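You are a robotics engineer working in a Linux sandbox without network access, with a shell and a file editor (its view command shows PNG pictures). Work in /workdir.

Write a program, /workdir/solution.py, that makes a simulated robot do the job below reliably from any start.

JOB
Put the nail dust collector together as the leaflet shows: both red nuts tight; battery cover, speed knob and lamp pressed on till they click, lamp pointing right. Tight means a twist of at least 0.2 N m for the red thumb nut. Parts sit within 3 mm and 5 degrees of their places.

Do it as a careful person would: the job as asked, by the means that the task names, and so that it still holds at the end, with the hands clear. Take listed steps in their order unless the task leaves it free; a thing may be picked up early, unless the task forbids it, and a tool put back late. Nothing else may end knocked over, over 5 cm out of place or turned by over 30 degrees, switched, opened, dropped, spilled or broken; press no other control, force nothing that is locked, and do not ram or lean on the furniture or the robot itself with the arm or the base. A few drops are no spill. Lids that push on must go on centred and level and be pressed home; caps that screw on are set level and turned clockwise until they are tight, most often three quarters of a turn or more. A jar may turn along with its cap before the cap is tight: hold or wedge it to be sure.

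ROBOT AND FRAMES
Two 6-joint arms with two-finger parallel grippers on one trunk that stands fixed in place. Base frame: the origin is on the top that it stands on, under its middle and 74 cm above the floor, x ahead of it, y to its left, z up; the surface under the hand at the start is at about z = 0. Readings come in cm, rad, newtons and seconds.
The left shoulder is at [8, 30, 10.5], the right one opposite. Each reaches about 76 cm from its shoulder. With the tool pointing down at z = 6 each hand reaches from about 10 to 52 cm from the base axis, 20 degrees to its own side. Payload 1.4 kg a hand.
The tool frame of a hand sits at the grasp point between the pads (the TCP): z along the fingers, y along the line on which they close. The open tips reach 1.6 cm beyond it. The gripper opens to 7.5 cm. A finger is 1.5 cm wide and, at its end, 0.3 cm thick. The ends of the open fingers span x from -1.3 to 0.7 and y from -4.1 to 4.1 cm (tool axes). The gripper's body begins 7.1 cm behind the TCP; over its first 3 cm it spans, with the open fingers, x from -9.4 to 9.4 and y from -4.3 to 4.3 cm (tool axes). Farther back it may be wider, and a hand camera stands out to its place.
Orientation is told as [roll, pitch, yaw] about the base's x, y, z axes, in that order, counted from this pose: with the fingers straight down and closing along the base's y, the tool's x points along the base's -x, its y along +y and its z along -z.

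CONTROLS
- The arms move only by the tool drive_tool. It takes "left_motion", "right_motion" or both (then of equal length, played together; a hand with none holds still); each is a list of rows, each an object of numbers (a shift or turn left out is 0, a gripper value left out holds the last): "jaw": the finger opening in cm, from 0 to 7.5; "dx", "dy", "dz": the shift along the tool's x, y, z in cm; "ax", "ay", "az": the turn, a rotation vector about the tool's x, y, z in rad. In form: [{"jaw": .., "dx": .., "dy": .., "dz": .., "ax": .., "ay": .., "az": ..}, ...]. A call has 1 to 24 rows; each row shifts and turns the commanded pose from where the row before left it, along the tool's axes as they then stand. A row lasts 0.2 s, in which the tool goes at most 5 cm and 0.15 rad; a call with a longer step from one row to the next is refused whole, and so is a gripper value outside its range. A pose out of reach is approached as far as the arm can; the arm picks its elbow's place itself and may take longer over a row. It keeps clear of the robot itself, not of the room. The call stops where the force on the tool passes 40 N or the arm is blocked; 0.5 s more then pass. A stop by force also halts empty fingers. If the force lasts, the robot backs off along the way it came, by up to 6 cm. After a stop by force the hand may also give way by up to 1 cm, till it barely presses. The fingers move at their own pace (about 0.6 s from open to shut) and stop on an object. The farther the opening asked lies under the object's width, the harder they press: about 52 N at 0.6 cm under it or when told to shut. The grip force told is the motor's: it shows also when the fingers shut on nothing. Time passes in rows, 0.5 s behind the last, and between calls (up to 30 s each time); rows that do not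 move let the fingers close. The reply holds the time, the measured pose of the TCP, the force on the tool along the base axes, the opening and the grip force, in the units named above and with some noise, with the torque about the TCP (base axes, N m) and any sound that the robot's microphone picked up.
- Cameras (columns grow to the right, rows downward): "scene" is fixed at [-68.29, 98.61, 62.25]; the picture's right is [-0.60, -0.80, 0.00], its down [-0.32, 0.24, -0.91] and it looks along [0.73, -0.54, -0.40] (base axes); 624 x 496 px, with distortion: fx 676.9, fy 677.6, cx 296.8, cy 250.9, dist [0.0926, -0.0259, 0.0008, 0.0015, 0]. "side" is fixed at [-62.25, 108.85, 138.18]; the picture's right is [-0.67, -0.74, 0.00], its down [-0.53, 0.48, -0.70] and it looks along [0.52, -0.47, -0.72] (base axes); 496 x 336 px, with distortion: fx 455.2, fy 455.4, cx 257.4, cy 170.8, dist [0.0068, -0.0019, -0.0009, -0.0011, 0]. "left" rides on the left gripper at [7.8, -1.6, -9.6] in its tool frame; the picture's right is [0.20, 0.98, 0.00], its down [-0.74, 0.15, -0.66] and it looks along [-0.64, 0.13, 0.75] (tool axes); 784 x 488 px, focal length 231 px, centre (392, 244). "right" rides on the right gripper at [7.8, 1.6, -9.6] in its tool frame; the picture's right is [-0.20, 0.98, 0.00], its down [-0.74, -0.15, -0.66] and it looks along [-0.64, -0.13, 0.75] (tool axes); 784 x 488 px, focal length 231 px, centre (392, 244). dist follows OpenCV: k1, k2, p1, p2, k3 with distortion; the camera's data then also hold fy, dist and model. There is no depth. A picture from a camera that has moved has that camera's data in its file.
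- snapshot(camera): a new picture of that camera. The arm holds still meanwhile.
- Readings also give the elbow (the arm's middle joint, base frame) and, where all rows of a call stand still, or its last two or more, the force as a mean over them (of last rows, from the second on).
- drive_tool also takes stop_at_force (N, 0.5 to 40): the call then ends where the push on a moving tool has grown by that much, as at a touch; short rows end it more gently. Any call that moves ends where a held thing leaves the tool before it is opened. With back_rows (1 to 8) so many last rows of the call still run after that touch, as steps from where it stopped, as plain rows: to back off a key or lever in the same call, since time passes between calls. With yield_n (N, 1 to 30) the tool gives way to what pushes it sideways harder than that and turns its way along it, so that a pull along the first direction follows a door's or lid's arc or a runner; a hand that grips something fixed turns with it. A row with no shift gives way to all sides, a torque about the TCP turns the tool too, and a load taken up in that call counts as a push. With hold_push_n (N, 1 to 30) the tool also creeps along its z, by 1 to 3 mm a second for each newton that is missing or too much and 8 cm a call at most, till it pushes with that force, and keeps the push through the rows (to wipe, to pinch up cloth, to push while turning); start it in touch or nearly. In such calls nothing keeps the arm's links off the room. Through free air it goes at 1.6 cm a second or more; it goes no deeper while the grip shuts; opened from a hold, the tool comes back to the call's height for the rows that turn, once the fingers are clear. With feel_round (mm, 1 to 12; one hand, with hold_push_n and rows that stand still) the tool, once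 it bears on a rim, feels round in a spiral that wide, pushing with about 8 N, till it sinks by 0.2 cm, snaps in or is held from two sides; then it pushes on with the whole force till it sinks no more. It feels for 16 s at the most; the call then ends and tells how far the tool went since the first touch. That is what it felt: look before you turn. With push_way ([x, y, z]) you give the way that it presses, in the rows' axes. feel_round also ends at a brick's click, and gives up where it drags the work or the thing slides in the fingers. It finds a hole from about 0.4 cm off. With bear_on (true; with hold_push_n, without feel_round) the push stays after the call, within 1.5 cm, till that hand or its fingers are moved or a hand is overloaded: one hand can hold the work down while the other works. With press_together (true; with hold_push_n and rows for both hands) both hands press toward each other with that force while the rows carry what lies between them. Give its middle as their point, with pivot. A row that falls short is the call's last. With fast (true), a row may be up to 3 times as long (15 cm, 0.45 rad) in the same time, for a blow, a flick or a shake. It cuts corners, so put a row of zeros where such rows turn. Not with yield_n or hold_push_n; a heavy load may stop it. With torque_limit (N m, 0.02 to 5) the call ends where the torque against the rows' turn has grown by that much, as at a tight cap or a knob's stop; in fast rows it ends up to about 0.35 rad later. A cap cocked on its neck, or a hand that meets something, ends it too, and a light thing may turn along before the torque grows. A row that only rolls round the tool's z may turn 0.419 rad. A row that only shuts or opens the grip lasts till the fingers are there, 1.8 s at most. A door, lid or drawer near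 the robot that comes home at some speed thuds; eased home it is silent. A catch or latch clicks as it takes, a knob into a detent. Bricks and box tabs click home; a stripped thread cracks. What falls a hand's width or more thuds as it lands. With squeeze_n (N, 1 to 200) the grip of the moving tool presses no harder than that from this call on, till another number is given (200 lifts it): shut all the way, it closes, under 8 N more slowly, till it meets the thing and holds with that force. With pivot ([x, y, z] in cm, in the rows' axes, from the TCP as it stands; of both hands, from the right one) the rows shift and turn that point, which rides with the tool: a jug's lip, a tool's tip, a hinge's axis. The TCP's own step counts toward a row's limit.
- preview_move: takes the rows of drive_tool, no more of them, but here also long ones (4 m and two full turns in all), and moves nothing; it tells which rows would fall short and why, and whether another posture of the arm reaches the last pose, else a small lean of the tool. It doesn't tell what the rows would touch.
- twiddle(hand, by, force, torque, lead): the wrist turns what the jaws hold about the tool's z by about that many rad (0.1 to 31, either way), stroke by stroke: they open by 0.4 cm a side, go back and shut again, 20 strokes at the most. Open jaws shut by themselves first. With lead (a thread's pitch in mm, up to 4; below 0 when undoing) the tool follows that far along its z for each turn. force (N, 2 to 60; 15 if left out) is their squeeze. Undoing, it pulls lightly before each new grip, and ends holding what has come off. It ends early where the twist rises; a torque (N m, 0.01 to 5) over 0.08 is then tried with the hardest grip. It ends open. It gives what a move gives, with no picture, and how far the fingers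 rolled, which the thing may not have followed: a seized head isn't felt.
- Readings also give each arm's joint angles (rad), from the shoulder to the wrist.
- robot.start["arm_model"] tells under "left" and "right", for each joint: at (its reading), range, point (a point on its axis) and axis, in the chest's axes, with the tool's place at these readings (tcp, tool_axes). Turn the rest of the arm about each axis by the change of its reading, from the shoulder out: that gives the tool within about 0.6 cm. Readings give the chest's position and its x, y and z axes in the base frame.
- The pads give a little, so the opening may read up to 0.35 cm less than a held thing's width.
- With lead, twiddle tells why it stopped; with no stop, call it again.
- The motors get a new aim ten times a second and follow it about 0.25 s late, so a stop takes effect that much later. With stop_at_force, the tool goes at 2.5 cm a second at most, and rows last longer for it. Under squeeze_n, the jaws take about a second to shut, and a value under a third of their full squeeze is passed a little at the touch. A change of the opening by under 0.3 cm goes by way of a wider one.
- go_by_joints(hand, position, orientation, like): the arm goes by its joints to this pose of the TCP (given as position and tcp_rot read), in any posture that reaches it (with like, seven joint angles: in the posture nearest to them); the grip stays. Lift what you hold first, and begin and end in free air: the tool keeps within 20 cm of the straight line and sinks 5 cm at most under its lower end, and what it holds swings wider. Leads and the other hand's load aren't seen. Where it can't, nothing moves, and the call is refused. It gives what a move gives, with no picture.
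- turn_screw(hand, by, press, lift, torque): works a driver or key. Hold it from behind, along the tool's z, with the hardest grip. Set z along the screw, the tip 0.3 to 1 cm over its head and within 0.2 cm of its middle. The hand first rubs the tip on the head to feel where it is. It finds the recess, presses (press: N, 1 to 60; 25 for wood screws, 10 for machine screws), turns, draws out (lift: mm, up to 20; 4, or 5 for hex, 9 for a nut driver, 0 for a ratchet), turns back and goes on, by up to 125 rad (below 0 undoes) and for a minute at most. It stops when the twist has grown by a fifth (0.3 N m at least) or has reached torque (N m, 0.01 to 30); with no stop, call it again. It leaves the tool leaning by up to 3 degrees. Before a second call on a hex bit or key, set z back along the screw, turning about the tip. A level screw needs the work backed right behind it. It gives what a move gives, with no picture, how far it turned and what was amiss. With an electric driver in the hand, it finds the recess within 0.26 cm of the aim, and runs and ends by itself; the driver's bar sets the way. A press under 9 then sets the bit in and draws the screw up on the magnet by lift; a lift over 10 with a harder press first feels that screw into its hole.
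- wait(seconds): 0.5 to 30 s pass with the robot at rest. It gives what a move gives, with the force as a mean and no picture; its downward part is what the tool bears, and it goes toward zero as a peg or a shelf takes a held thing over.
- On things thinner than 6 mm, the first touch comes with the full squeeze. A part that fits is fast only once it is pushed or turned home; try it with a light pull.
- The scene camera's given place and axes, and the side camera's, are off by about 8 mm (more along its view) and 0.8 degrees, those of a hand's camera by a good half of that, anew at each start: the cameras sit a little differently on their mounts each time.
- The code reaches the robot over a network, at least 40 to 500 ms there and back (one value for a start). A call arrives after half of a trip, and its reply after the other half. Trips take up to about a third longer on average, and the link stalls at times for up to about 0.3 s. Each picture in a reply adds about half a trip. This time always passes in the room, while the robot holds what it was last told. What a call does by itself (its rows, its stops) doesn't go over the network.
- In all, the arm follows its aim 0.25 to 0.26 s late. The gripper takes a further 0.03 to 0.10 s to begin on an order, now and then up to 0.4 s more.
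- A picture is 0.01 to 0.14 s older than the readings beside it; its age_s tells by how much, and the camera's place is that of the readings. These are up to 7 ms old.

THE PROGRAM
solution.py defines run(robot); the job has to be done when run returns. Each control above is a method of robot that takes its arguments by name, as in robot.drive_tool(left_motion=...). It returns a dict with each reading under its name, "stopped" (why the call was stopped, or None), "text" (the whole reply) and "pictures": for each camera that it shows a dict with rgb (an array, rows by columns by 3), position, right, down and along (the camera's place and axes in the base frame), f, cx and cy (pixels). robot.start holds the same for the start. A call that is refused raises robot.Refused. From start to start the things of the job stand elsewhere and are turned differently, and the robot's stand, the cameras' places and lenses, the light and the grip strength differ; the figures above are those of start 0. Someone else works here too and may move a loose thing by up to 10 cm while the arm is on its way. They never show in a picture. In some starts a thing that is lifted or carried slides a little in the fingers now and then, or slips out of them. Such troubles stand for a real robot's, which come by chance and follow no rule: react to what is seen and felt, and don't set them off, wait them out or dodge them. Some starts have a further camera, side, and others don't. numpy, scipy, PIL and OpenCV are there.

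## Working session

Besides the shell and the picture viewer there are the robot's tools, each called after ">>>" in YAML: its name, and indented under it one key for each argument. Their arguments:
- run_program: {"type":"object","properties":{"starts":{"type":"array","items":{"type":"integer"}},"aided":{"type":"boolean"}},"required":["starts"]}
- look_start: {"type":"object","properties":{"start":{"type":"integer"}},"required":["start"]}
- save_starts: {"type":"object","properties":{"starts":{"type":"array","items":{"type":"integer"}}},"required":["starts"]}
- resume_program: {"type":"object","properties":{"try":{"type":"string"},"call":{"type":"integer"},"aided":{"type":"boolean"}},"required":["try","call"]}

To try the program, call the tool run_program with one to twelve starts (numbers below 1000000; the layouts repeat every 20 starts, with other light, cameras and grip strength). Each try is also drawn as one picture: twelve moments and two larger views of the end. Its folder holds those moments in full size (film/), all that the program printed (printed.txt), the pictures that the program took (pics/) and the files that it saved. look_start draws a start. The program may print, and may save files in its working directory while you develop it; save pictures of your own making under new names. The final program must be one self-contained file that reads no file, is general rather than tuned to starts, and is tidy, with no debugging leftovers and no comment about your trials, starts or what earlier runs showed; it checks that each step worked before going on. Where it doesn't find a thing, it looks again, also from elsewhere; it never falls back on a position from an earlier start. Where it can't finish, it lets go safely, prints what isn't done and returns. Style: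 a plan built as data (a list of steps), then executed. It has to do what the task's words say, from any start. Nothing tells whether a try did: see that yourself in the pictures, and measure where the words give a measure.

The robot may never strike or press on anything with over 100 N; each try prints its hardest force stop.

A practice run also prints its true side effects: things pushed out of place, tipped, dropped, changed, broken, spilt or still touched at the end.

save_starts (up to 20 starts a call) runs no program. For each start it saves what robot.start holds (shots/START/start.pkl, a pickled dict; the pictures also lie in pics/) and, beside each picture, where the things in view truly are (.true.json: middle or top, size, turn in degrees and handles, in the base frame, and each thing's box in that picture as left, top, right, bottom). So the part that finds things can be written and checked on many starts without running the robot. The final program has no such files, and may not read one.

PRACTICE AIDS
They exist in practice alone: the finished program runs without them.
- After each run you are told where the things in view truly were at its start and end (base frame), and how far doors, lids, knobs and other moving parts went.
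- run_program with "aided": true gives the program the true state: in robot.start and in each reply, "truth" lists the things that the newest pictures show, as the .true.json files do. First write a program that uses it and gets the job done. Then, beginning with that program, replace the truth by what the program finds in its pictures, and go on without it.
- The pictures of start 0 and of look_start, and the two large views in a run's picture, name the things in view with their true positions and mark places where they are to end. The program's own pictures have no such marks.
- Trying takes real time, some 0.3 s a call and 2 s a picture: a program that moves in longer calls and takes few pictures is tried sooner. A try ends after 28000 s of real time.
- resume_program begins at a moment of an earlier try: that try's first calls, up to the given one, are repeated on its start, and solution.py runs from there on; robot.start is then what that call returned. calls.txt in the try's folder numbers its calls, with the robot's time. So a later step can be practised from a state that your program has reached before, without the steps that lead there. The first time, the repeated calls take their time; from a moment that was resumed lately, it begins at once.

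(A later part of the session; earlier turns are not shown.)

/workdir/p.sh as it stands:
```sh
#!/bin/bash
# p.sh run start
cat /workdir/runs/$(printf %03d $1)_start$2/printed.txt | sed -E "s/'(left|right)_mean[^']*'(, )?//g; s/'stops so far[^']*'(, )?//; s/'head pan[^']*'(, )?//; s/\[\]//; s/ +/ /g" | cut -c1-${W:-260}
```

```bash
cd /workdir && cat src/k_job.py src/l_plan.py
```

```text
# ---------------------------------------------------------------- the job

SURVEY = ([(0, 30, 29, 0.3, 0, 0), (-1.1, 22, 25, 0.19, 0, 0)]
          + [(swing, 20, 30.5, 0.41, -0.55, 1.57) for swing in (-1.3, -0.65, 0, 0.65, 1.3)]
          + [(1.1, 22, 25, 0.19, 0, 0)]
          + [(swing, 34, 31, 0.42, 0.55, -1.57) for swing in (1.4, 0.8, 0.2, -0.4, -1.0)])
LOOKOUTS = np.array([posture(swing, reach, 27, 0.32, -0.35 * spin, spin)
                     for swing, reach, spin in lattice(np.linspace(-1.75, 1.75, 11), (16, 26, 36), (-1.5, 0, 1.5))])
MAX_LEAD = np.array([0.55, 0.55, 1.5 * DEG])
LIGHT_SQUEEZE, FULL_SQUEEZE = 20, 200
PUSHES = (7, 11, 16, 22)
SNUG, TIGHT, VERY_TIGHT = 0.15, 0.31, 0.44
SEATED = spread(0.12, [1, 1, 1.5])
MAX_TURNS, MAX_PECKS = 10, 30


class Missing(Trouble):
    """A thing is not where it should be."""

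    def __init__(self, thing):
        super().__init__("the %s is not where it should be" % thing.name)
        self.thing = thing


class Job:
    """The skills that the plan's steps are made of."""

    def __init__(self, robot):
        self.arms = [Arm(hand, robot.start) for hand in SIDES]
        self.housing, self.leaflet = Thing("housing", housing_shape()), Thing("leaflet", leaflet_shape())
        self.parts = {part.name: part for part in make_parts()}
        self.scene = Scene(self.arms, [self.housing, self.leaflet, *self.parts.values()])
        self.planner, self.driver = Planner(self.scene), Driver(robot, self.arms)
        self.pressed = set()

    # Looking

    def survey(self):
        self.driver.move({arm: posture(arm.aim[0], 34, 29, 0.35, *arm.aim[4:]) for arm in self.arms})
        views = []
        for stop in SURVEY:
            self.driver.move({arm: posture(*stop) for arm in self.arms}, still=1)
            views += [self.driver.picture(arm) for arm in self.arms]
        for arm in self.arms:
            calibrate_mount([view for view in views if view.arm is arm])
        self.scene.calibrate(views)
        for things in ([self.housing], [self.leaflet], self.parts.values()):
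            self.find(things, views)
        self.driver.move({arm: arm.parked for arm in self.arms})

    def find(self, things, views, area=TABLE):
        """Places each thing where it fits the pictures best: on the table, where it was last, or on its seat."""
        aside = [other for other in self.scene.things if other in things or other.carrier in things]
        chart = Chart(views, [(other.shape, other.pose) for other in self.scene.known(aside)], area)
        for thing in things:
            thing.found, rated = False, []
            flat = FLAT + (thing is self.leaflet) * spread([2, 0, 0], 0)
            free = (pose for _, pose in chart.candidates(thing.shape, np.eye(4), thing.period)
                    if self.planner.room_at(apply(pose, thing.shape.spots), self.scene.carried(thing)).min() > 0)
            guesses = [(pose, flat, None) for pose in itertools.islice(free, 3)]
            if thing.carrier is self.housing:
                guesses += [(thing.pose, LOOSE, self.housing), (self.nearest_seat(thing), SEATED, self.housing)]
            for guess in guesses:
                self.scene.put(thing, *guess)
                rated.append(self.scene.rate(thing, views) * (1.1 if guess[1] is SEATED else 1))
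            if guesses:
                self.scene.put(thing, *guesses[np.argmax(rated)])
            thing.found = max(rated, default=0) > 0.3
            DEV(self, thing, "FOUND", np.array(rated), thing.found and thing.pose[:3, 3])
        for view in views:
            self.scene.observe(view, self.scene.known())

    def look(self, arm, *wanted):
        """Takes a picture in which the wanted things have to show unless something hides them."""
        view = self.driver.picture(arm)
        missing = self.scene.observe(view, self.scene.known([self.leaflet, *self.scene.carried(self.scene.other(arm))]))
        arm.nudge, arm.nudged_at = view.nudge, view.joints
        for thing in wanted:
            if thing in missing:
                raise Missing(thing)
        return view

    def look_over(self, points, count, but=()):
        """Pictures from the lookouts of the empty hands that together show these points best."""
        bodies = [(thing.shape, thing.pose) for thing in self.scene.known(but)]
        stops = [(arm, joints) for arm in self.arms if not self.scene.carried(arm)
                 for joints in LOOKOUTS[self.planner.room(arm, LOOKOUTS, MAX_JAW) > 2]]
        shown = np.array([self.driver.outlook(*stop).shows(points, bodies) for stop in stops])
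        chosen = []
        for _ in range(count):
            chosen.append(shown.sum(1).argmax())
            shown *= np.where(shown[chosen[-1]] > 0, 0.4, 1)
            shown[chosen[-1]] = 0
        views = []
        for arm, joints in (stops[k] for k in sorted(set(chosen))):
            self.travel(arm, joints)
            views.append(self.look(arm))
        return views

    def search(self, thing):
        """Looks for a thing from new places: round where it was last, and then all over the table."""
        areas = [(TABLE, 14)]
        if thing.found:
            areas.insert(0, (thing.pose[:2, 3] + np.array([[-1], [1]]) * (13 + thing.shape.radius), 4))
        for area, count in areas:
            self.find([thing], self.look_over(lattice(*np.linspace(*area, 3 * count).T, [1]), count, [thing]), area)
            if thing.found:
                return
        raise Trouble("the %s is nowhere to be seen" % thing.name)

    def nearest_seat(self, part):
        seats = self.housing.pose @ part.seat @ part.twins
        return seats[norm(to_twist(inv(seats) @ part.pose)[:, 3:]).argmin()]

    def judge(self, part):
        """Decides whether a part sits on its seat; if so, it is from then on a landmark of the housing."""
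        seat = self.nearest_seat(part)
        x, y, *_, yaw = to_twist(inv(seat) @ part.pose)
        rise = apply(part.pose - seat, part.shape.outline)[:, Z].max()
        part.seated = np.hypot(x, y) < 0.45 and -1 < rise < part.home + 0.17 and (abs(yaw) < 4 * DEG or part.period == ROUND)
        DEV(self, part, "JUDGE", off(self, part) / _U, round(rise, 2), part.seated)
        if part.seated:
            self.scene.put(part, seat @ turn(Z, yaw), spread([0.07, 0.07, 0.03 + 0.5 * (rise > 0.4)], [0.2, 0.2, 0.6]), self.housing)

    def clicked(self, part):
        """Whether the last sound from the part's catch was that of its taking."""
        sounds = [sound for sound, at in self.driver.clicks
                  if part is min(self.pressed, key=lambda other: norm((self.housing.pose @ other.seat)[:3, 3] - at))]
        return sounds[-1:] == ["snap"]

    # Moving

    def travel(self, arm, joints, short=0):
        """Moves an arm to a posture, or to so many cm short of it, with the other arm out of the way."""
        if joints is not arm.parked:
            self.park(self.scene.other(arm))
        postures, paces = self.planner.route(arm, joints)
        far = norm(arm.motor_pose(postures)[:, :3, 3] - arm.motor_pose(joints)[:3, 3]) >= short
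        if far[1:].any():
            end = np.flatnonzero(far)[-1] + 1
            self.driver.move({arm: postures[:end]}, pace=paces[:end])

    def park(self, arm):
        if norm(arm.joints - arm.parked) > 0.05:
            self.travel(arm, arm.parked)

    def jaws(self, arm, opening, **options):
        self.driver.call("drive_tool", **{arm.hand + "_motion": [{"jaw": float(opening)}]}, **options)

    # Handling

    @staticmethod
    def holds(arm, part):
        return arm.squeeze > 8 and part.grip.width - 0.5 < arm.gap < 1.1 * part.grip.width + 0.3

    def check_grip(self, arm, part):
        if not self.holds(arm, part):
            raise Missing(part)

    def reach(self, arm, part, grip, roll=0.0):
        """Brings the open fingers round a part."""
        part.grip = grip
        self.travel(arm, arm.joints_for(grip.ways(arm, part.pose, roll)[1]), short=8)
        self.jaws(arm, grip.opening(WIDE))
        self.look(arm)
        self.travel(arm, arm.joints_for(grip.ways(arm, part.pose, roll)[1]))
        self.scene.unsettle(part, FLAT / 50)
        self.look(arm, part)
        self.driver.glide(arm, raised(part.pose @ grip.rolled(roll), 0.1))
        self.look(arm)
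        self.driver.settle(arm, part.pose @ grip.rolled(roll), 0.12, 4)

    def pick(self, arm, part, grip, roll):
        """Lifts a part; in a hand that leans sideways it may stay level or lean along."""
        self.reach(arm, part, grip, roll)
        self.jaws(arm, 0, squeeze_n=FULL_SQUEEZE)
        halfway = grip.rolled(roll / 2) @ inv(grip.pose)
        doubt = spread([0.15, 0.15, 0.06], 1.2) + 2 * abs(roll) * LOOSE + np.outer(*[to_twist(halfway)] * 2)
        self.scene.put(part, part.pose @ halfway, doubt, arm)
        self.driver.glide(arm, arm.eased(raised(arm.pose, 2)))
        self.check_grip(arm, part)
        self.look(arm, part)

    def let_go(self, arm, part):
        self.driver.follow({arm: arm.joints})
        self.jaws(arm, max(part.grip.opening(NARROW), min(arm.gap + NARROW, MAX_JAW)))
        self.driver.glide(arm, arm.eased(part.pose @ part.grip.standoff @ inv(part.pose) @ arm.pose))

    def set_down(self, arm, part, pose):
        self.travel(arm, arm.joints_for(raised(pose, HOVER) @ inv(part.local)))
        self.look(arm)
        self.driver.follow({arm: self.driver.line(arm, raised(pose, -0.35) @ inv(part.local))}, pace=0.1)
        self.scene.put(part, pose, FLAT / 2)
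        self.let_go(arm, part)
        self.look(arm, part)

    def put_aside(self, arm, part):
        self.set_down(arm, part, self.planner.resting_place(arm, part, [(0, arm, part.grip)]))

    def fetch(self, part):
        """Gets the part into a hand that can mount it, if need be by way of the table; returns its place in the housing."""
        for thing in (self.housing, part):
            if not thing.found:
                self.search(thing)
        mountings = self.planner.mountings(part, self.housing.pose @ part.seat)
        detour = mountings[0][0] + DETOUR
        for _ in range(3):
            if part.carrier not in self.arms:
                _, arm, grip, roll = self.planner.picking(part, part.pose, [(min(cost, detour), *how) for cost, *how in mountings])
                if arm is None:
                    raise Trouble("the %s or its seat is out of reach" % part.name)
                DEV(self, part, "PICK", arm.hand, round(grip.tilt / DEG), round(roll / DEG), grip.width)
                self.pick(arm, part, grip, roll)
            arm, part.grip = part.carrier, replace(part.grip, pose=inv(part.local))
            cost, pose = self.planner.placing(arm, part, self.housing.pose @ part.seat @ part.twins, part.grip)
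            if cost < detour + 1.5 and abs(part.local[Y, Z]) < 0.1:
                return inv(self.housing.pose) @ pose
            DEV(self, part, "RELAY", cost, detour)
            self.set_down(arm, part, self.planner.resting_place(arm, part, mountings))
        raise Trouble("no grip on the %s suits its seat" % part.name)

    def insert(self, arm, part, place):
        """Lowers the part into its place, trying the likeliest spot left whenever it lands on a rim; tells whether it is in."""
        spots = lattice(*[np.linspace(-0.4, 0.4, 21)] * 2) - 0.04 * (place @ inv(part.local))[:2, X]
        chances = (1 + (norm(spots - spots.mean(0)) / 0.18) ** 2) ** -2
        lead, lag, lift, pecks = np.zeros(3), 0.1, [], 0

        def at(level):
            x, y, yaw = np.r_[spots[chances.argmax()], 0] + lead
            return arm.joints_for(self.housing.pose @ shift(x, y, level - lag) @ place @ turn(Z, yaw) @ inv(part.local))

        def offset():
            pose = inv(self.housing.pose) @ part.pose
            return np.r_[(pose - place)[:3, 3], to_twist(inv(place) @ pose)[5]]

        self.scene.unsettle(self.housing, FLAT / 100)
        for short in (8, 0):
            self.travel(arm, at(part.travel + HOVER), short)
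            self.check_grip(arm, part)
            self.scene.unsettle(part, part.looseness / 100)
            self.look(arm, self.housing, part)
        for _ in range(2 * MAX_PECKS):
            before, spot = offset()[Z], spots[chances.argmax()]
            engaged = before < part.travel - 0.4
            level = before - (0.5 if engaged else 0.38)
            self.driver.follow({arm: lift + [at(level)]}, pace=0.1)
            self.check_grip(arm, part)
            blocked, lift = before - 0.12 < offset()[Z] < part.travel + 0.4, []
            if blocked and pecks % 4 == 0:
                self.scene.unsettle(part, part.looseness / 100)
                self.look(arm)
            x, y, height, yaw = offset()
            DEV(self, part, "ins", offset() / [1, 1, 1, DEG], spot, lead / [1, 1, DEG], round(lag, 2), blocked)
            if blocked and height < part.home - max(0.14 - 0.02 * pecks, 0):
                return True
            if blocked and pecks == MAX_PECKS:
                return engaged and height < 2 * part.home
            if height > part.travel + 0.4:
                lag = np.clip(lag + 0.7 * (height - level), -0.5, 0.8)
            if blocked or not engaged:
                lead = np.clip(lead + 0.55 * (np.r_[spot, 0] - [x, y, yaw]), -MAX_LEAD, MAX_LEAD)
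            if blocked:
                for tried, weight in (((x, y), 0.8), (spot, 0.25)):
                    chances *= 1 - weight * np.exp(-(norm(spots - tried) / 0.07) ** 2)
                lift, pecks = [at(height + 0.65)], pecks + 1
        return False

    def mount(self, part):
        """Fetches the part and puts it in; if it does not go in, it is laid down to be gripped anew."""
        place = self.fetch(part)
        if not self.insert(part.carrier, part, place):
            self.put_aside(part.carrier, part)
            raise Trouble("the %s does not go in" % part.name)
        return part.carrier

    def regrip(self, part):
        _, arm, grip, _ = self.planner.picking(part, part.pose, [(0, arm, grip) for arm in self.arms for grip in part.grips])
        if arm is None:
            raise Trouble("the %s is out of reach" % part.name)
        self.reach(arm, part, grip)
        self.jaws(arm, 0, squeeze_n=FULL_SQUEEZE)
        self.check_grip(arm, part)
        return arm

    def release(self, arm, part):
        """Lets go of a mounted part and checks that it sits."""
        seat = self.nearest_seat(part)
        self.scene.put(part, raised(seat, max(min((part.pose - seat)[Z, 3], part.home - 0.28), 0)), SEATED, self.housing)
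        self.let_go(arm, part)
        self.look(arm, self.housing, part)
        self.judge(part)
        if not part.seated:
            raise Missing(part)

    def screw(self, arm, way):
        """Makes a stroke, step by step while the nut resists and else with a light grip; tells whether it is tight."""
        torques = [0]
        for k, joints in enumerate(way):
            self.driver.follow({arm: joints})
            torques.append(arm.torque[Z])
            if torques[-1] > VERY_TIGHT or min(torques[-4:]) > TIGHT:
                return True
            if torques[-1] < SNUG:
                self.driver.follow({arm: way[k:]}, jaw=0, squeeze_n=LIGHT_SQUEEZE)
                break
        return False

    def recover(self, trouble):
        """Frees the hands of what they do not hold properly, and finds out where a missing thing is."""
        lost = [trouble.thing] if isinstance(trouble, Missing) else []
        for arm in self.arms:
            for part in self.scene.carried(arm):
                if not self.holds(arm, part):
                    self.scene.put(part, part.pose, LOOSE, self.housing)
                    lost = [part]
            if not self.scene.carried(arm) and arm.squeeze > 3:
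                self.jaws(arm, min(arm.gap + NARROW, MAX_JAW))
        for thing in lost:
            if thing.carrier in self.arms:
                self.scene.unsettle(thing, 6 * LOOSE)
                self.look(thing.carrier)
            else:
                self.search(thing)
                if thing is not self.housing:
                    self.judge(thing)

    def withdraw(self):
        """Puts down what the hands still hold and parks them."""
        for arm in self.arms:
            for part in self.scene.carried(arm):
                self.put_aside(arm, part)
            self.park(arm)

    # The kinds of step

    def place(self, part):
        if not part.seated:
            self.release(self.mount(part), part)

    def press_on(self, part):
        self.pressed.add(part)
        if part.seated and self.clicked(part):
            return
        arm = self.regrip(part) if part.seated else self.mount(part)
        for force in PUSHES:
            if not self.clicked(part):
                lever = (inv(arm.pose) @ part.pose)[:3, 3]
                self.driver.follow({arm: arm.joints + windup(arm.joints, lever, force)}, pace=0.2)
                DEV(self, part, "push", force)
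        self.release(arm, part)
        if not self.clicked(part):
            raise Trouble("the %s has not clicked" % part.name)

    def tighten(self, part):
        """Turns a nut down stroke by stroke till it is tight."""
        def tools(angles, level):
            return self.housing.pose @ part.seat @ shift(z=level) @ turn(Z, angles) @ grip.pose

        self.place(part)
        arm, angles = max(((arm, self.planner.stroke(arm, part, self.housing.pose @ part.seat)) for arm in self.arms),
                          key=lambda option: len(option[1]))
        if len(angles) < 4:
            raise Trouble("there is no room to turn the %s" % part.name)
        DEV(self, part, "stroke", arm.hand, angles[[0, -1]] / DEG)
        grip = part.grip = part.grips[0]
        now = angles.mean()
        self.travel(arm, arm.joints_for(grip.standoff @ tools(now, 0.8)))
        self.jaws(arm, grip.opening(WIDE))
        self.look(arm, self.housing, part)
        self.driver.glide(arm, tools(now, 0.3))
        for stroke in range(int(MAX_TURNS * 2 * np.pi / np.ptp(angles))):
            self.jaws(arm, grip.opening(NARROW))
            self.driver.move({arm: arm.joints_for(tools(np.linspace(now, angles[0], 12), 0.25))})
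            if stroke % 3 == 0:
                self.scene.unsettle(part, spread([0.02, 0.02, 0.15], 1))
                self.look(arm)
            self.driver.settle(arm, tools(angles[0], 0.25), 0.17)
            self.jaws(arm, 0, squeeze_n=FULL_SQUEEZE)
            self.check_grip(arm, part)
            if self.screw(arm, arm.joints_for(tools(angles[1:], 0.1))):
                self.scene.put(part, self.housing.pose @ part.seat, SEATED, self.housing)
                return self.release(arm, part)
            now = angles[-1]
            DEV(self, part, "stroke", stroke, arm.torque, arm.squeeze)
        raise Trouble("the %s does not get tight" % part.name)

    def inspect(self, *parts):
        """Makes sure that these parts are still on, putting back what has come off."""
        for part in parts:
            (self.press_on if part in self.pressed else self.place)(part)
        views = self.look_over(np.vstack([apply(part.pose, part.shape.spots) for part in parts]), 3, parts)
        for part in parts:
            DEV(self, part, "rate", self.scene.rate(part, views))
            if self.scene.rate(part, views) < 0.15:
                raise Missing(part)


# ---------------------------------------------------------------- the plan

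ATTEMPTS = 6
MISHAPS = (Trouble, ValueError, LookupError, ArithmeticError, cv2.error)
PLAN = [
    (Job.survey,),
    (Job.place, "fan"),
    (Job.place, "first nut"),
    (Job.tighten, "first nut"),
    (Job.place, "second nut"),
    (Job.tighten, "second nut"),
    (Job.place, "filter"),
    (Job.place, "grille"),
    (Job.place, "battery"),
    (Job.press_on, "battery cover"),
    (Job.press_on, "speed knob"),
    (Job.place, "wrist rest"),
    (Job.press_on, "lamp"),
    (Job.place, "brush"),
    (Job.inspect, "grille", "battery cover", "speed knob", "wrist rest", "lamp", "brush"),
    (Job.withdraw,),
]


def describe(step):
    return ("%s %s" % (step[0].__name__.replace("_", " "), ", ".join(step[1:]))).strip()


def perform(job, step):
    """Does a step, recovering from trouble and trying again; tells whether it worked."""
    skill, *names = step
    trouble = None
    for _ in range(ATTEMPTS):
        try:
            if trouble:
                job.recover(trouble)
            skill(job, *(job.parts[name] for name in names))
            return True
        except MISHAPS as error:
            print("%s: %s" % (describe(step), error))
            trouble = error
    return False


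def run(robot):
    job = Job(robot)
    for number, step in enumerate(PLAN):
        if not perform(job, step):
            with suppress(*MISHAPS):
                job.recover(None)
            perform(job, PLAN[-1])
            print("Not done:", "; ".join(map(describe, PLAN[number:])))
            return
    print("The dust collector is put together.")
```

```bash
cd /workdir && W=170 bash p.sh 31 65 | awk '/=== STEP 2/{f=1} f{print} /#137 /{exit}' | grep -v "^  #\(9[0-9]\|1[01][0-9]\) " | cut -c1-200 | awk 'NR<40 || NR>88'
```

```text
=== STEP 2 place first nut cpu 60
STATE s2 call 68
 > first nut PICK right 39 0 2.52 T[ 40.59 28.98] z-3.30 yaw72 tilt0
 #69 t138.5 l [ 18.71 49.76 23.70] F [0.9, 1.6, 2.3] [-0.02, 0.06, -0.02] g 4.47 0.0 
 #70 t143.3 r [ 61.92 -19.96 12.42] F [-4.8, -0.9, -2.0] [0.0, -0.03, -0.03] g 7.5 0.1 
 #71 t144.5 r [ 61.93 -19.93 12.43] F [-3.0, -0.4, -1.0] [0.03, 0.02, 0.01] g 4.3 0.1 
 look #72 nudge [ 0.01 0.01 -0.03 -0.04 0.10 0.04] grille 0.98/0.37/136| rest 0.78/0.50/108| nut 0.86/0.53/175| nut 0.88/0.21/110
 #73 t147.4 r [ 62.01 -15.12 3.38] F [4.6, 0.1, 0.9] [-0.02, 0.04, -0.01] g 4.3 0.0 
 look #74 nudge [ 0.01 0.03 -0.03 0.03 0.15 0.15] grille 0.88/0.32/242| rest 0.72/0.50/339| nut 0.68/0.61/195| nut 0.79/0.65/141
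 #75 t149.7 r [ 61.86 -15.07 1.61] F [-8.5, -1.8, -1.1] [0.0, -0.02, -0.03] g 4.3 0.1 
 look #76 nudge [-0.03 0.05 -0.02 -0.03 0.04 0.09] grille 0.82/0.29/179| rest 0.87/0.50/323| nut 0.78/0.59/190
 #77 t151.4 r [ 62.02 -14.93 1.62] F [-4.7, -1.9, -1.8] [0.01, 0.01, -0.03] g 4.3 0.0 
 #78 t152.4 r [ 62.25 -14.95 1.67] F [10.4, 1.2, -0.1] [0.01, 0.1, -0.01] g 4.3 0.0 
 #79 t153.4 r [ 62.18 -14.92 1.58] F [-7.0, -0.9, -1.7] [0.03, -0.1, 0.01] g 4.3 0.1 
 #80 t154.4 r [ 62.11 -14.91 1.73] F [-3.6, -1.3, -0.7] [0.0, -0.01, 0.01] g 4.3 0.1 
 #81 t156.1 r [ 62.12 -14.93 2.03] F [-3.6, -0.8, -0.7] [0.0, -0.02, 0.01] g 2.48 57.3 {'squeeze_n': 200} 
 #82 t157.8 r [ 61.88 -15.13 3.13] F [-9.5, -0.5, -2.1] [0.0, -0.09, -0.02] g 2.48 57.2 
 look #83 nudge [-0.01 0.03 -0.01 -0.04 0.18 0.05] grille 0.90/0.34/255| rest 0.74/0.21/373| nut 0.84/0.42/140[ 0.19 0.24 0.12 -0.41 0.32 0.03]| nut 0.74/0.60/134
 #84 t164.6 r [ 29.54 18.24 12.81] F [4.1, 9.2, 4.1] [-0.1, 0.05, 0.09] g 2.48 57.1 
 look #85 nudge [ 0.05 -0.03 0.07 0.01 0.04 -0.14] housing 0.89/0.77/2738| filter 0.80/0.60/1723| grille 0.69/0.28/101| fan 0.81/0.95/822[ 0.08 -0.02 0.01 -0.09 0.01 0.03
 #86 t167.6 r [ 31.68 23.85 7.82] F [-2.2, -5.4, -1.7] [-0.02, -0.05, 0.05] g 2.48 57.2 
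 look #87 nudge [-0.03 -0.01 -0.02 -0.04 -0.14 -0.18] housing 0.81/0.93/2761| filter 0.83/0.50/1546| fan 0.81/0.97/244| nut 0.83/0.39/142[ 0.00 0.01 0.10 0.24 -0.39 0.16]
 #88 t169.6 r [ 31.73 23.90 7.59] F [3.5, 5.3, 1.1] [0.01, 0.08, 0.0] g 2.48 56.4 
 > first nut ins [ 0.00 0.09 2.32 0.17] [-0.02 0.02] [ 0.00 0.00 0.00] 0.1 False T[ 0.24 -0.33] z2.30 yaw74 tilt1
 #89 t171.2 r [ 31.64 23.75 6.60] F [2.2, 5.4, 1.3] [-0.05, 0.01, 0.0] g 2.48 56.6 
 > first nut ins [ 0.19 0.00 1.30 0.08] [-0.02 0.02] [-0.01 -0.04 -0.09] 0.2 False T[ 0.34 -0.33] z1.30 yaw74 tilt1
 #90 t173.2 r [ 31.80 24.19 6.38] F [3.3, 3.6, 1.9] [-0.09, 0.04, -0.01] g 2.48 56.9 
 > first nut ins [-0.25 0.21 1.11 0.09] [-0.02 0.02] [-0.13 -0.03 -0.14] 0.2 False T[-0.06 -0.22] z1.20 yaw74 tilt1
 #91 t175.0 r [ 31.75 24.21 6.37] F [2.0, 3.6, 1.8] [-0.07, 0.01, 0.05] g 2.48 57.4 
 look #92 nudge [-0.05 -0.02 -0.01 -0.09 -0.08 -0.16] housing 0.77/0.80/2622| filter 0.87/0.55/1269
 > first nut ins [-0.30 0.20 1.13 0.18] [-0.02 0.02] [ 0.00 -0.13 -0.18] 0.2 True T[-0.06 -0.22] z1.20 yaw74 tilt1
 #93 t178.4 r [ 31.65 23.92 6.36] F [1.4, 2.6, 2.6] [-0.07, 0.04, 0.04] g 2.48 57.6 
 > first nut ins [-0.01 0.10 1.13 -0.17] [-0.02 0.02] [ 0.15 -0.23 -0.28] 0.2 True T[ 0.24 -0.33] z1.20 yaw74 tilt1
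 #94 t181.2 r [ 31.55 24.01 6.38] F [1.5, 4.5, 2.6] [-0.09, 0.02, 0.03] g 2.48 57.0 
 > first nut ins [-0.10 0.00 1.15 -0.28] [-0.06 -0.02] [ 0.15 -0.27 -0.19] 0.2 True T[ 0.14 -0.42] z1.20 yaw74 tilt1
 #95 t183.9 r [ 31.37 23.80 6.33] F [-3.4, -9.0, -1.3] [0.05, -0.05, 0.01] g 2.48 56.6 
 > first nut ins [ 0.11 -0.19 1.09 -0.25] [ 0.06 -0.02] [ 0.17 -0.28 -0.04] 0.2 True T[ 0.33 -0.53] z1.20 yaw74 tilt1
 #96 t186.7 r [ 31.52 23.85 6.36] F [1.9, 5.6, 2.3] [-0.03, 0.04, 0.0] g 2.48 57.1 
 look #97 nudge [ 0.01 0.03 -0.04 0.06 -0.04 -0.02] housing 0.80/0.87/2631| filter 0.85/0.57/1306
 > first nut ins [-0.15 0.14 1.12 -0.24] [-0.26 0.02] [ 0.12 -0.04 -0.14] 0.2 True T[ 0.04 -0.22] z1.20 yaw74 tilt1
 #125 t258.1 r [ 31.81 23.73 6.36] F [2.3, 5.3, 2.6] [-0.03, 0.04, 0.0] g 2.48 56.8 
 > first nut ins [ 0.15 0.03 1.12 -0.21] [ 0.22 0.10] [ 0.06 -0.11 -0.01] 0.2 True T[ 0.34 -0.33] z1.20 yaw74 tilt1
 #126 t260.7 r [ 31.72 23.76 6.34] F [2.3, 3.9, 2.0] [-0.07, 0.03, 0.01] g 2.48 57.3 
 look #127 nudge [ 0.01 0.03 -0.04 0.02 -0.02 0.01] housing 0.80/0.87/2655| filter 0.86/0.55/1266
 > first nut ins [ 0.13 -0.01 1.13 -0.30] [ 0.14 -0.10] [ 0.09 -0.07 0.11] 0.2 True T[ 0.34 -0.33] z1.20 yaw74 tilt1
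 #128 t265.0 r [ 31.98 24.05 6.37] F [1.5, 3.5, 2.4] [-0.07, 0.04, 0.0] g 2.48 57.3 
 > first nut ins [-0.21 0.16 1.16 0.07] [-0.10 0.26] [ 0.10 -0.12 0.27] 0.2 True T[ 0.05 -0.12] z1.20 yaw74 tilt1
 #129 t267.8 r [ 31.82 23.98 6.35] F [-0.1, 1.2, 0.9] [-0.01, 0.01, 0.03] g 2.48 57.0 
 > first nut ins [-0.10 0.09 1.14 0.09] [-0.22 -0.06] [ 0.16 -0.06 0.23] 0.2 True T[ 0.14 -0.22] z1.20 yaw74 tilt1
 #130 t279.7 r [ 50.50 -31.64 14.48] F [5.9, -0.2, 1.3] [0.0, 0.0, -0.1] g 2.48 57.0 
 #131 t282.1 r [ 48.22 -41.35 2.98] F [0.1, 1.0, 1.0] [0.02, 0.05, 0.0] g 2.48 57.2 
 look #132 nudge [ 0.00 0.00 0.00 0.00 0.00 0.00] nut 0.79/0.54/140[-0.02 -0.01 0.00 -0.09 0.15 0.00]
 #133 t284.9 r [ 48.30 -41.41 1.59] F [0.5, 0.3, 1.1] [0.0, 0.03, 0.01] g 2.48 57.5 
 #134 t285.9 r [ 48.34 -41.42 1.61] F [-1.8, 1.5, -0.2] [0.01, 0.0, -0.02] g 2.48 57.0 
 #135 t287.1 r [ 48.48 -41.44 1.67] F [-1.3, -0.2, 0.2] [-0.01, 0.02, -0.01] g 3.38 0.0 ['heard: thud']
 #136 t288.7 r [ 48.50 -41.46 3.33] F [3.6, -1.3, 0.2] [0.01, 0.11, -0.05] g 3.38 0.0 
 look #137 nudge [ 0.00 0.00 0.00 0.00 0.00 0.00] nut 0.07/0.02/191
```

```bash
cd /workdir && cat src/h_parts.py src/j_driver.py; cat ins.sh lk.py
```

```text
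# ---------------------------------------------------------------- the parts

TILTS = np.array([0, 7, 14, 21, 28, 34, 39, -8, -16, -24, -32, -39]) * DEG
ROLLS = np.array([0, 6, -6, 11, -11, 16, -16, 21, -21]) * DEG
HOVER = 1.2
WIDE, NARROW = 1.8, 0.9


@dataclass
class Grip:
    """The tool's pose on a part, the shift by which the hand comes and goes, and the widths that it grips and passes."""
    pose: np.ndarray
    standoff: np.ndarray
    width: float
    girth: float

    @property
    def tilt(self):
        return np.arccos(min(-self.pose[Z, Z], 1))

    def opening(self, spare):
        return min(self.girth + spare, MAX_JAW)

    def rolled(self, rolls):
        """The tool's pose on the part with the hand leaning sideways."""
        return shift(z=0.35 * self.width * np.sin(np.abs(rolls))) @ self.pose @ shift(z=1) @ turn(X, rolls) @ shift(z=-1)

    def ways(self, arm, poses, rolls=0.0):
        """Pairs of tool poses, on the part and at the standoff, for a part at these poses."""
        return np.stack([poses @ self.rolled(rolls), arm.eased(poses @ self.standoff @ self.rolled(rolls))], -3)


def grips_on(shape, width, height, degrees=(0,)):
    """The grips with the tips at this height, closing at these angles from y, that keep the hand off the shape."""
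    def clearance(poses, gap):
        return min(solid.distance(apply(inv(poses @ at), above).reshape(-1, 3), 1).min(initial=1) for solid, at in hand_solids(gap))

    grips, above = [], shape.points[shape.points[:, Z] > height + 4]
    for tilt, way in lattice(TILTS, np.radians(degrees)):
        pose = shift(z=height + 0.63 * abs(np.sin(tilt))) @ turn(Z, way) @ turn(Y, -tilt) @ DOWN @ shift(0.15, 0, -TIP)
        if PALM.distance(apply(inv(pose), shape.points), 1).min() < 0.4:
            continue
        ahead, up = 0, shape.points[:, Z].max() - height + HOVER
        if len(above):
            ahead, up = (-3.3, 5) if np.cos(way) > 0.6 else (3.3, 2.5)
        for girth in width + np.arange(4):
            grip = Grip(pose, shift(ahead * np.cos(way), ahead * np.sin(way), up), width, girth)
            if clearance(pose, width) > 0.12 and clearance(np.linspace(pose, grip.standoff @ pose, 6), grip.opening(NARROW)) > 0.75:
                grips.append(grip)
                break
    return grips


class Part(Thing):
    """A loose part: how it may be gripped and where it goes in the housing.

    It looks the same after a turn by `period`. It starts to engage `travel` above its seat,
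    and it is in once it has sunk below `home`.
    """

    def __init__(self, name, shape, period, seat, travel, home, *holds):
        super().__init__(name, shape, period)
        self.seat, self.travel, self.home = shift(*seat), travel, home
        self.twins = turn(Z, np.arange(0, 2 * np.pi - 1e-6, period))
        self.grips = [grip for hold in holds for grip in grips_on(shape, *hold)]
        self.grip, self.seated = None, False


def make_parts():
    half, whole, ear_top = np.pi, 2 * np.pi, FLOOR + 2.4
    return [
        Part("filter", filter_shape(), half, (*WELL, LEDGE), DECK - LEDGE, 0.55, (1.0, 1.45), (4.86, 1.45, [90])),
        Part("grille", grille_shape(), half, (*WELL, REBATE), DECK - REBATE, 0.26, (0.86, 0.65), (3.9, 0.65, [90])),
        Part("fan", fan_shape(), half, (*WELL, FLOOR), STUD_TOP - FLOOR - 2.03, 0.28, (3.58, 2.7, range(0, 180, 15))),
        Part("battery cover", cover_shape(), half, (*BAY, DECK), 1.3, 0.6, (4.42, 0.55, [90])),
        Part("battery", battery_shape(), half, (*BAY, BAY_FLOOR), DECK - BAY_FLOOR, 0.45, (3.6, 1.3, [90]), (6.92, 1.3)),
        Part("brush", brush_shape(), ROUND, (*BRUSH_HOLE, BAY_FLOOR), DECK - BAY_FLOOR, 0.45, (3.58, 4.2)),
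        Part("wrist rest", rest_shape(), half, (0, REST_PINS[0][1], DECK), 0.81, 0.35, (4.74, 0.8)),
        Part("speed knob", knob_shape(), ROUND, (*SHAFT, DECK + 0.05), 1.0, 0.6, (2.6, 0.5)),
        Part("first nut", nut_shape(), ROUND, (*STUDS[0], ear_top), STUD_TOP - ear_top, 0.88, (2.52, 0.5)),
        Part("second nut", nut_shape(), ROUND, (*STUDS[1], ear_top), STUD_TOP - ear_top, 0.88, (2.52, 0.5)),
        Part("lamp", lamp_shape(), whole, (*LAMP_PIN, DECK + 0.05), 1.0, 0.6, (2.22, 2.15, range(0, 360, 15))),
    ]
# ---------------------------------------------------------------- moving

ROW_KEYS = ("dx", "dy", "dz", "ax", "ay", "az")
ROWS_PER_CALL = 24
HAND_LENGTH = 25


class Driver:
    """Turns wished-for postures into calls to the robot and keeps the arms' readings current."""

    def __init__(self, robot, arms):
        self.robot, self.arms = robot, arms
        self.clicks = []

    def call(self, control, **arguments):
        try:
            reply = getattr(self.robot, control)(**arguments)
        except self.robot.Refused as refusal:
            raise Trouble("%s was refused: %s" % (control, refusal)) from refusal
        for arm in self.arms:
            arm.note(reply)
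            if arm.hand + "_motion" in arguments:
                self.clicks += [(sound, arm.pose[:3, 3]) for sound in re.findall("snap|pop", str(reply.get("heard")))]
        return reply

    def picture(self, arm):
        return View(arm, self.robot.snapshot(camera=arm.hand)["pictures"][arm.hand], self.arms)

    def outlook(self, arm, joints):
        """A stand-in view that tells what would show from this posture."""
        moved = copy(arm)
        moved.joints = joints
        return View(moved, self.robot.start["pictures"][arm.hand], [moved])

    def follow(self, ways, pace=1.0, jaw=None, still=0, **options):
        """Leads each arm from its aim through its postures, easing in and out; returns what stopped it, if anything."""
        timed = {}
        for arm, postures in ways.items():
            knots = np.vstack([arm.aim, postures])
            if np.isnan(knots).any():
                raise Trouble("a pose is out of the %s arm's reach" % arm.hand)
            dense = np.vstack([knots[0], *np.linspace(knots[:-1], knots[1:], 11, axis=1)[:, 1:]])
            tools = arm.motor_pose(dense)
            steps = to_twist(inv(tools[:-1]) @ tools[1:])
            rows = np.max([norm(steps[:, :3]) / 4, norm(steps[:, 3:]) / 0.14, abs(np.diff(dense, axis=0)).max(1) / 0.16], 0)
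            timed[arm] = dense, np.r_[0, np.cumsum(rows / np.repeat(pace * np.ones(len(knots) - 1), 10) + 1e-9)]
        count = int(np.ceil(max(clock[-1] for _, clock in timed.values())))
        shares = np.cumsum([0, 0.5] + [1] * (count - 1) + [0.5, 0.2] if count > 1 else [0, 1])
        motions, passed = {}, {}
        for arm, (dense, clock) in timed.items():
            passed[arm] = np.transpose([np.interp(shares / shares[-1] * clock[-1], clock, joint) for joint in dense.T])
            tools = arm.motor_pose(passed[arm])
            motions[arm] = [dict(zip(ROW_KEYS, row)) for row in to_twist(inv(tools[:-1]) @ tools[1:]).tolist()] + [{}] * still
            if jaw is not None:
                motions[arm][0]["jaw"] = float(jaw)
        for first in range(0, len(shares) - 1 + still, ROWS_PER_CALL):
            for arm in ways:
                for arm.aim in passed[arm][first:first + ROWS_PER_CALL + 1]:
                    arm.pass_through(np.clip(arm.passed, arm.aim - STICKING, arm.aim + STICKING))
            reply = self.call("drive_tool", **options,
                              **{arm.hand + "_motion": rows[first:first + ROWS_PER_CALL] for arm, rows in motions.items()})
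            shortfalls = re.findall(r"short by ([\d.]+) cm and ([\d.]+) rad", reply["text"])
            if reply["stopped"] or any(float(cm) + HAND_LENGTH * float(rad) > 0.6 for cm, rad in shortfalls):
                for arm in ways:
                    arm.aim = arm.joints
                return reply["stopped"] or "the robot holds the arm back"
        return None

    def move(self, ways, **options):
        """The same through free air, where being stopped or held back is trouble and that place is shunned from then on."""
        hindrance = self.follow(ways, **options)
        for arm in ways:
            lag = to_twist(inv(arm.motor_pose(arm.joints)) @ arm.motor_pose(arm.aim))
            if norm(lag[:3]) + HAND_LENGTH * norm(lag[3:]) > 3.2:
                hindrance = "something is in the %s arm's way" % arm.hand
                self.follow({arm: arm.joints})
            arm.aim = np.clip(arm.aim, arm.joints - 2 * STICKING, arm.joints + 2 * STICKING)
            if hindrance:
                arm.blocked = np.vstack([arm.blocked, arm.joints])
        if hindrance:
            raise Trouble(hindrance)

    @staticmethod
    def line(arm, tool):
        """Postures along the straight line from the arm's aim to this true pose."""
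        start = arm.tool_at(arm.aim)
        return arm.joints_for(start @ from_twist(np.linspace(0, 1, 7)[1:, None] * to_twist(inv(start) @ tool)))

    def glide(self, arm, tool):
        self.move({arm: self.line(arm, tool)}, pace=0.4)

    def settle(self, arm, tool, tolerance, tries=6):
        """Corrects for the joints' friction till the fingertips lie where this pose puts them."""
        wanted = arm.joints_for(tool)
        for _ in range(tries):
            if norm((arm.pose - tool)[:3] @ [0, 0, TIP, 1] * [1, 1, 0.7]) < tolerance:
                break
            aim = arm.aim + 0.8 * (wanted - arm.joints)
            self.move({arm: np.clip(aim, wanted - 1.5 * STICKING, wanted + 1.5 * STICKING)})
W=300 bash p.sh $1 $2 | awk -v p="$3" '/=== STEP/{on=index($0,p)>0} on' | grep -E "ins \[|look|JUDGE|PICK|^[a-z].*:" | sed -E "s/^ > [a-z ]* ins //; s/False/-/; s/True/B/; s/^ look (#[0-9]+) nudge \[[^]]*\]/L\1/; s/\[ /[/g; s/ yaw/ y/; s/ tilt/ t/; s/0\././g" | awk -v k="${3##* }" '/^L/{n=split($0,a,"|");o=$1;for(i=1;i<=n;i++) if(index(a[i],k)||index(a[i],"housing")) {s=a[i];sub(/^L#[0-9]+/,"",s);o=o s}; print o; next} {print}' | tail -n +${4:-1} | head -n ${5:-100}
# usage: lk.py run start n[,n...] [zoom] [crop x0 y0 x1 y1]
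from dev import *
def looks(run,start):
    f=open(f'/workdir/runs/{int(run):03d}_start{start}/looks.pkl','rb');L=[]
    while True:
        try:L.append(pickle.load(f))
        except EOFError: return L
def stream(run,start):
    f=open(f'/workdir/runs/{int(run):03d}_start{start}/log.pkl','rb');L=[]
    while True:
        try:L.append(pickle.load(f))
        except EOFError: return L
SH={p.name:p.shape for p in make_parts()};SH['housing']=housing_shape();SH['leaflet']=leaflet_shape()
def render(l,k=1,overlay=True,gamma=.75):
    im=cv2.imdecode(l['jpg'],1);im=(255*(im/255.)**gamma).astype(np.uint8)
    im=cv2.resize(im,None,fx=k,fy=k,interpolation=cv2.INTER_CUBIC);f=l.get('f',230.6)
    if overlay:
      for n,P in l['poses'].items():
        sh=SH[n];T=inv(l['camera'])@P;p=apply(T,sh.points[sh.facing(inv(T)[:3,3])]);p=p[p[:,2]>1]
        for m,Q in l['poses'].items():
            if m!=n and len(p):
                into=inv(Q)@l['camera'];p=p[~SH[m].hides(into[:3,3],apply(into,p))]
        for u in p[:,:2]/p[:,2:]*f+[391.5,243.5]:
            if abs(u).max()<2000: cv2.circle(im,(int((u[0]+.5)*k),int((u[1]+.5)*k)),int(k>2),(0,255,0) if n not in l['held'] else (0,255,255),-1)
    return im[::-1,::-1].copy()
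if __name__=='__main__':
    L={l['n']:l for l in looks(sys.argv[1],sys.argv[2])};ns=[int(x) for x in sys.argv[3].split(',')]
    k=float(sys.argv[4]) if len(sys.argv)>4 else 1;ims=[render(L[abs(n)],k,n>0) for n in ns]
    if len(sys.argv)>5:
        x0,y0,x1,y1=[int(float(x)*k) for x in sys.argv[5:9]];ims=[i[y0:y1,x0:x1] for i in ims]
    mont(ims,max(1,min(len(ims),1600//ims[0].shape[1])),'/workdir/v/a.png',labels=ns)
```

```bash
cd /workdir && python lk.py 31 65 76,83,85,87,-83,-87 4 310 150 440 290 && cp v/a.png v/b.png && python lk.py 31 65 132,-137 1; cat src/i_planner.py; grep -n "TABLE" src/*.py
```

```text
# ---------------------------------------------------------------- planning

CRUISE = 14
DETOUR = 3
LEVERS = np.array([40, 30, 25, 10, 15, 12])


def raised(pose, height):
    return shift(z=height) @ pose


class Planner:
    """Chooses grips, places and routes that the arms can reach without touching anything."""

    def __init__(self, scene):
        self.scene = scene

    def room_at(self, points, but=(), limit=3):
        """Distance from each point to the mast and the known things, up to the limit."""
        flat = points.reshape(-1, 3)
        gaps = MAST.distance(flat, limit)
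        for thing in self.scene.known(but):
            gaps = np.minimum(gaps, thing.shape.distance(apply(inv(thing.pose), flat), limit))
        return gaps.reshape(points.shape[:-1])

    def room(self, arm, joints, gap, but=(), loads=()):
        """For each posture, the least distance from the arm and its loads to anything else, the other arm being parked."""
        other, probes = self.scene.other(arm), hand_probes(SIDES[arm.hand], gap)
        outlines = [np.pad(apply(load.local, load.shape.outline), ((0, 0), (0, 1))) for load in loads]
        hand = carry(arm.model(joints, 0), np.vstack([probes, *outlines]))
        gaps = [ball_gap(hand, arm.balls(joints, (0, 1))) + 0.8, self.robots_room(arm, joints, probes)]
        for balls in (hand, arm.balls(joints, (1, 2, 3, 5))):
            free = np.minimum(self.room_at(balls[..., :3], [*but, *loads], balls[..., 3].max() + 3), balls[..., Z])
            gaps += [(np.minimum(free, WALL - balls[..., X]) - balls[..., 3]).min(-1),
                     ball_gap(balls, other.balls(other.parked, LINK_BALLS))]
        return np.min(gaps, 0)

    def robots_room(self, arm, joints, probes):
        """The room left till the robot halts the arm to keep it off itself, or till it is where it was halted before."""
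        other, hand = self.scene.other(arm), carry(arm.motor_pose(joints), probes)
        whole = np.concatenate([hand, arm.balls(joints, (2, 3, 5), True)], -2)
        return np.min([ball_gap(hand, FEET), ball_gap(hand, arm.balls(joints, (0, 1), True)),
                       ball_gap(whole, other.balls(other.parked, LINK_BALLS, True)) - 2.2,
                       norm((joints[:, None] - arm.blocked) * LEVERS).min(-1, initial=np.inf) - 3], 0)

    def route(self, arm, goal):
        """Postures from the arm's aim to the goal, raised and drawn in as needed, and a pace for each."""
        loads = self.scene.carried(arm)
        ends = np.array([arm.aim, goal])
        if arm.leeway(goal) < 0:
            raise Trouble("a pose is out of the %s arm's reach" % arm.hand)
        least = np.minimum(self.room(arm, ends, arm.gap, loads=loads) - 0.15, 0.25)

        def room(joints):
            gaps = np.full(joints.shape[:-1], -np.inf)
            possible = arm.leeway(joints) > min(0.01, arm.leeway(ends).min() - 1e-3)
            if possible.any():
                gaps[possible] = np.concatenate([self.room(arm, some, arm.gap, loads=loads) for some in batches(joints[possible])])
            return gaps

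        def needed(joints):
            return (least + 0.16 * abs(joints[:, None] - ends) @ LEVERS).min(1, initial=1.3)

        line = between(*ends, 2.5)
        for ups, backs in ((12, 1), (14, 6)):
            grid = withdrawn(line[:, None, None], 1.8 * np.arange(ups)[:, None], 3.0 * np.arange(backs), arm.top_pitch)
            gaps = room(grid)
            tolls = 0.3 * np.maximum(CRUISE - arm.motor_pose(grid)[..., Z, 3], 0) + np.maximum(3 - gaps, 0)
            cells = cheapest_way(gaps > needed(line)[:, None, None], tolls)
            if cells is not None:
                return grid[cells], np.clip(gaps[cells] / 3, 0.35, 1)
        way = random_way(ends, lambda joints: room(joints) > needed(joints))
        return way, np.full(len(way), 0.4)

    def crowding(self, arm, part, way, opening):
        """How tight it is for the hand on the way between two poses; infinite if it would touch."""
        ends = arm.joints_for(raised(way, np.array([0.3, 0])))
        if arm.leeway(ends).min() < 0.015:
            return np.inf
        room = self.room(arm, np.linspace(*ends, 3), opening, [part]).min()
        return 0.3 / max(room - 0.15, 0.05) + 30 * max(0.2 - room, 0) if room > -0.15 else np.inf

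    def best_way(self, arm, part, ways, opening, tolls=0, bound=np.inf):
        """The least cost under the bound among these pairs of tool poses, and which pair has it."""
        strains, best = strain(arm, ways) + tolls, (np.inf, 0)
        for k in np.argsort(strains, None):
            if strains.flat[k] + 0.2 >= min(best[0], bound):
                break
            index = np.unravel_index(k, strains.shape)
            best = min(best, (strains[index] + self.crowding(arm, part, ways[index], opening), k))
        return best[0], np.unravel_index(best[1], strains.shape)

    def placing(self, arm, part, poses, grip):
        """The cost of putting the part at the best of these poses with this grip, and that pose."""
        ways = grip.ways(arm, poses)
        tolls = strain(arm, raised(ways[:, :1], part.travel + HOVER)) / 2 + 2 * grip.tilt + 1 / (MAX_JAW - grip.width)
        cost, index = self.best_way(arm, part, ways, grip.opening(NARROW), tolls)
        return cost, poses[index]

    def mountings(self, part, seat):
        """(cost, arm, grip) for each way to put the part on its seat, best first."""
        return sorted(((self.placing(arm, part, seat @ part.twins, grip)[0], arm, grip)
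                       for arm in self.scene.arms for grip in part.grips), key=lambda option: option[0])

    def picking(self, part, pose, options):
        """The best of these (toll, arm, grip) for a part at this pose: cost, arm, the grip as it then lies, and roll."""
        best = np.inf, None, None, 0
        rolls = ROLLS[:1] if isinstance(part.carrier, Thing) else ROLLS
        for toll, arm, grip in options:
            tolls = toll + 2 * grip.tilt + 12 * abs(rolls) + 1 / (MAX_JAW - grip.width)
            cost, (t, r) = self.best_way(arm, part, grip.ways(arm, pose @ part.twins[:, None], rolls), grip.opening(WIDE), tolls, best[0])
            if cost < best[0]:
                best = cost, arm, replace(grip, pose=part.twins[t] @ grip.pose), rolls[r]
        return best

    def resting_place(self, arm, part, mountings):
        """A free place on the table for the held part, from where it can be taken with a grip that suits its seat."""
        poses = shift(*lattice(np.arange(16, 50, 3.0), np.arange(-42, 43, 3.0)).T)[:, None] @ turn(Z, np.arange(12) * np.pi / 6)
        room = self.room_at(apply(poses, part.shape.outline), [part], 7).min(-1)
        costs = strain(arm, part.grip.ways(arm, poses)) + np.where(room > 1.5, 6 / np.maximum(room, 1), np.inf)
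        poses, costs = poses[costs < np.inf], costs[costs < np.inf]
        onward = [toll + strain(other, grip.ways(other, poses[:, None] @ part.twins[::len(part.twins) // 6 + 1])).min(1)
                  for toll, other, grip in mountings[:5]]
        best = np.inf, None
        for k in np.argsort(costs + np.min(onward, 0).clip(0, 20))[:30]:
            cost = costs[k] + self.placing(arm, part, poses[[k]], part.grip)[0] + min(self.picking(part, poses[k], mountings[:5])[0], 20)
            if cost < best[0]:
                best = cost, poses[k]
        if best[1] is None:
            raise Trouble("there is no place to put the %s down" % part.name)
        return best[1]

    def stroke(self, arm, part, axis):
        """The longest run of angles, in clockwise order, through which the hand can swing round a part on this axis."""
        grip = part.grips[0]
        x, y, _ = apply(inv(axis), arm.foot[None, :3, 3])[0]
        angles = np.arctan2(-y, -x) - np.arange(-23, 24) * 6 * DEG
        joints = [arm.joints_for(raised(tools, 0.3)) for tools in np.swapaxes(grip.ways(arm, axis @ turn(Z, angles)), 0, 1)]
        free = arm.leeway(np.array(joints)).min(0) > 0.04
        if free.any():
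            free[free] = self.room(arm, joints[0][free], grip.opening(NARROW), self.scene.carried(part.carrier)) > 0.6
        return angles[free & (np.cumsum(~free) == np.bincount(np.cumsum(~free), free).argmax())]


def strain(arm, ways):
    """How awkward these runs of tool poses are for the joints; infinite if out of reach."""
    joints = arm.rough_joints_for(ways)
    spare = arm.leeway(joints).min(-1) - 0.02
    extremes = (2 * stretch(joints) + 40 * np.maximum(joints[..., 3] - arm.top_pitch(joints), 0)).max(-1)
    return np.where(spare > 0.01, 0.06 / np.maximum(spare, 0.01) + 0.1 * abs(joints[..., 0, 5]) + extremes, np.inf)


def ball_gap(some, others):
    """Least distance between two sets of balls."""
    a, b = some[..., :3], others[..., :3]
    squares = (a * a).sum(-1)[..., None] + (b * b).sum(-1)[..., None, :] - 2 * a @ np.swapaxes(b, -1, -2)
    return (np.sqrt(abs(squares)) - some[..., 3:] - others[..., None, :, 3]).min((-1, -2))


def batches(items, size=300):
    return np.array_split(items, len(items) // size + 1)


def between(start, end, step):
    return np.linspace(start, end, int(abs(end - start) @ LEVERS / step) + 2)


def random_way(ends, free):
    """Postures from one end to the other, found by growing trees of free moves from both till they meet."""
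    random, trees = np.random.default_rng(), [[[end]] for end in ends]
    for first in [0, 1] * 400:
        target = ends[first] + random.normal(size=6) * 20 ** random.random() / LEVERS
        for tree in trees[first], trees[1 - first]:
            branch = min(tree, key=lambda way: norm((way[-1] - target) * LEVERS))
            line = between(branch[-1], target, 0.8)[1:]
            reached = np.logical_and.accumulate(free(line))
            tree.append([*branch, *line[reached]])
            target = tree[-1][-1]
        if reached.all():
            return np.array(trees[0][-1] + trees[1][-1][::-1])
    raise Trouble("there is no free way for the arm")


def cheapest_way(free, tolls):
    """Free cells on the cheapest way along a grid's first axis, where each step ahead pays a toll; None if blocked."""
    cells = np.argwhere(free)
    if not (free[0, 0, 0] and free[-1, 0, 0]):
        return None
    a, b = KDTree(cells).query_pairs(1.5, output_type="ndarray").T
    costs = norm(cells[a] - cells[b]) + (cells[a, 0] != cells[b, 0]) * np.maximum(tolls[free][a], tolls[free][b])
    _, previous = dijkstra(csr_matrix((costs, (a, b)), (len(cells),) * 2), False, 0, True)
    way = [np.searchsorted(cells[:, 0], len(free) - 1)]
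    while way[-1] > 0:
        way.append(previous[way[-1]])
    return tuple(cells[way[::-1]].T) if way[-1] == 0 else None


src/g_finder.py:4:TABLE = ((1, -85), (WALL + 2, 75))
src/g_finder.py:12:    def __init__(self, views, bodies, area=TABLE):
src/k_job.py:53:    def find(self, things, views, area=TABLE):
src/k_job.py:104:        areas = [(TABLE, 14)]
```

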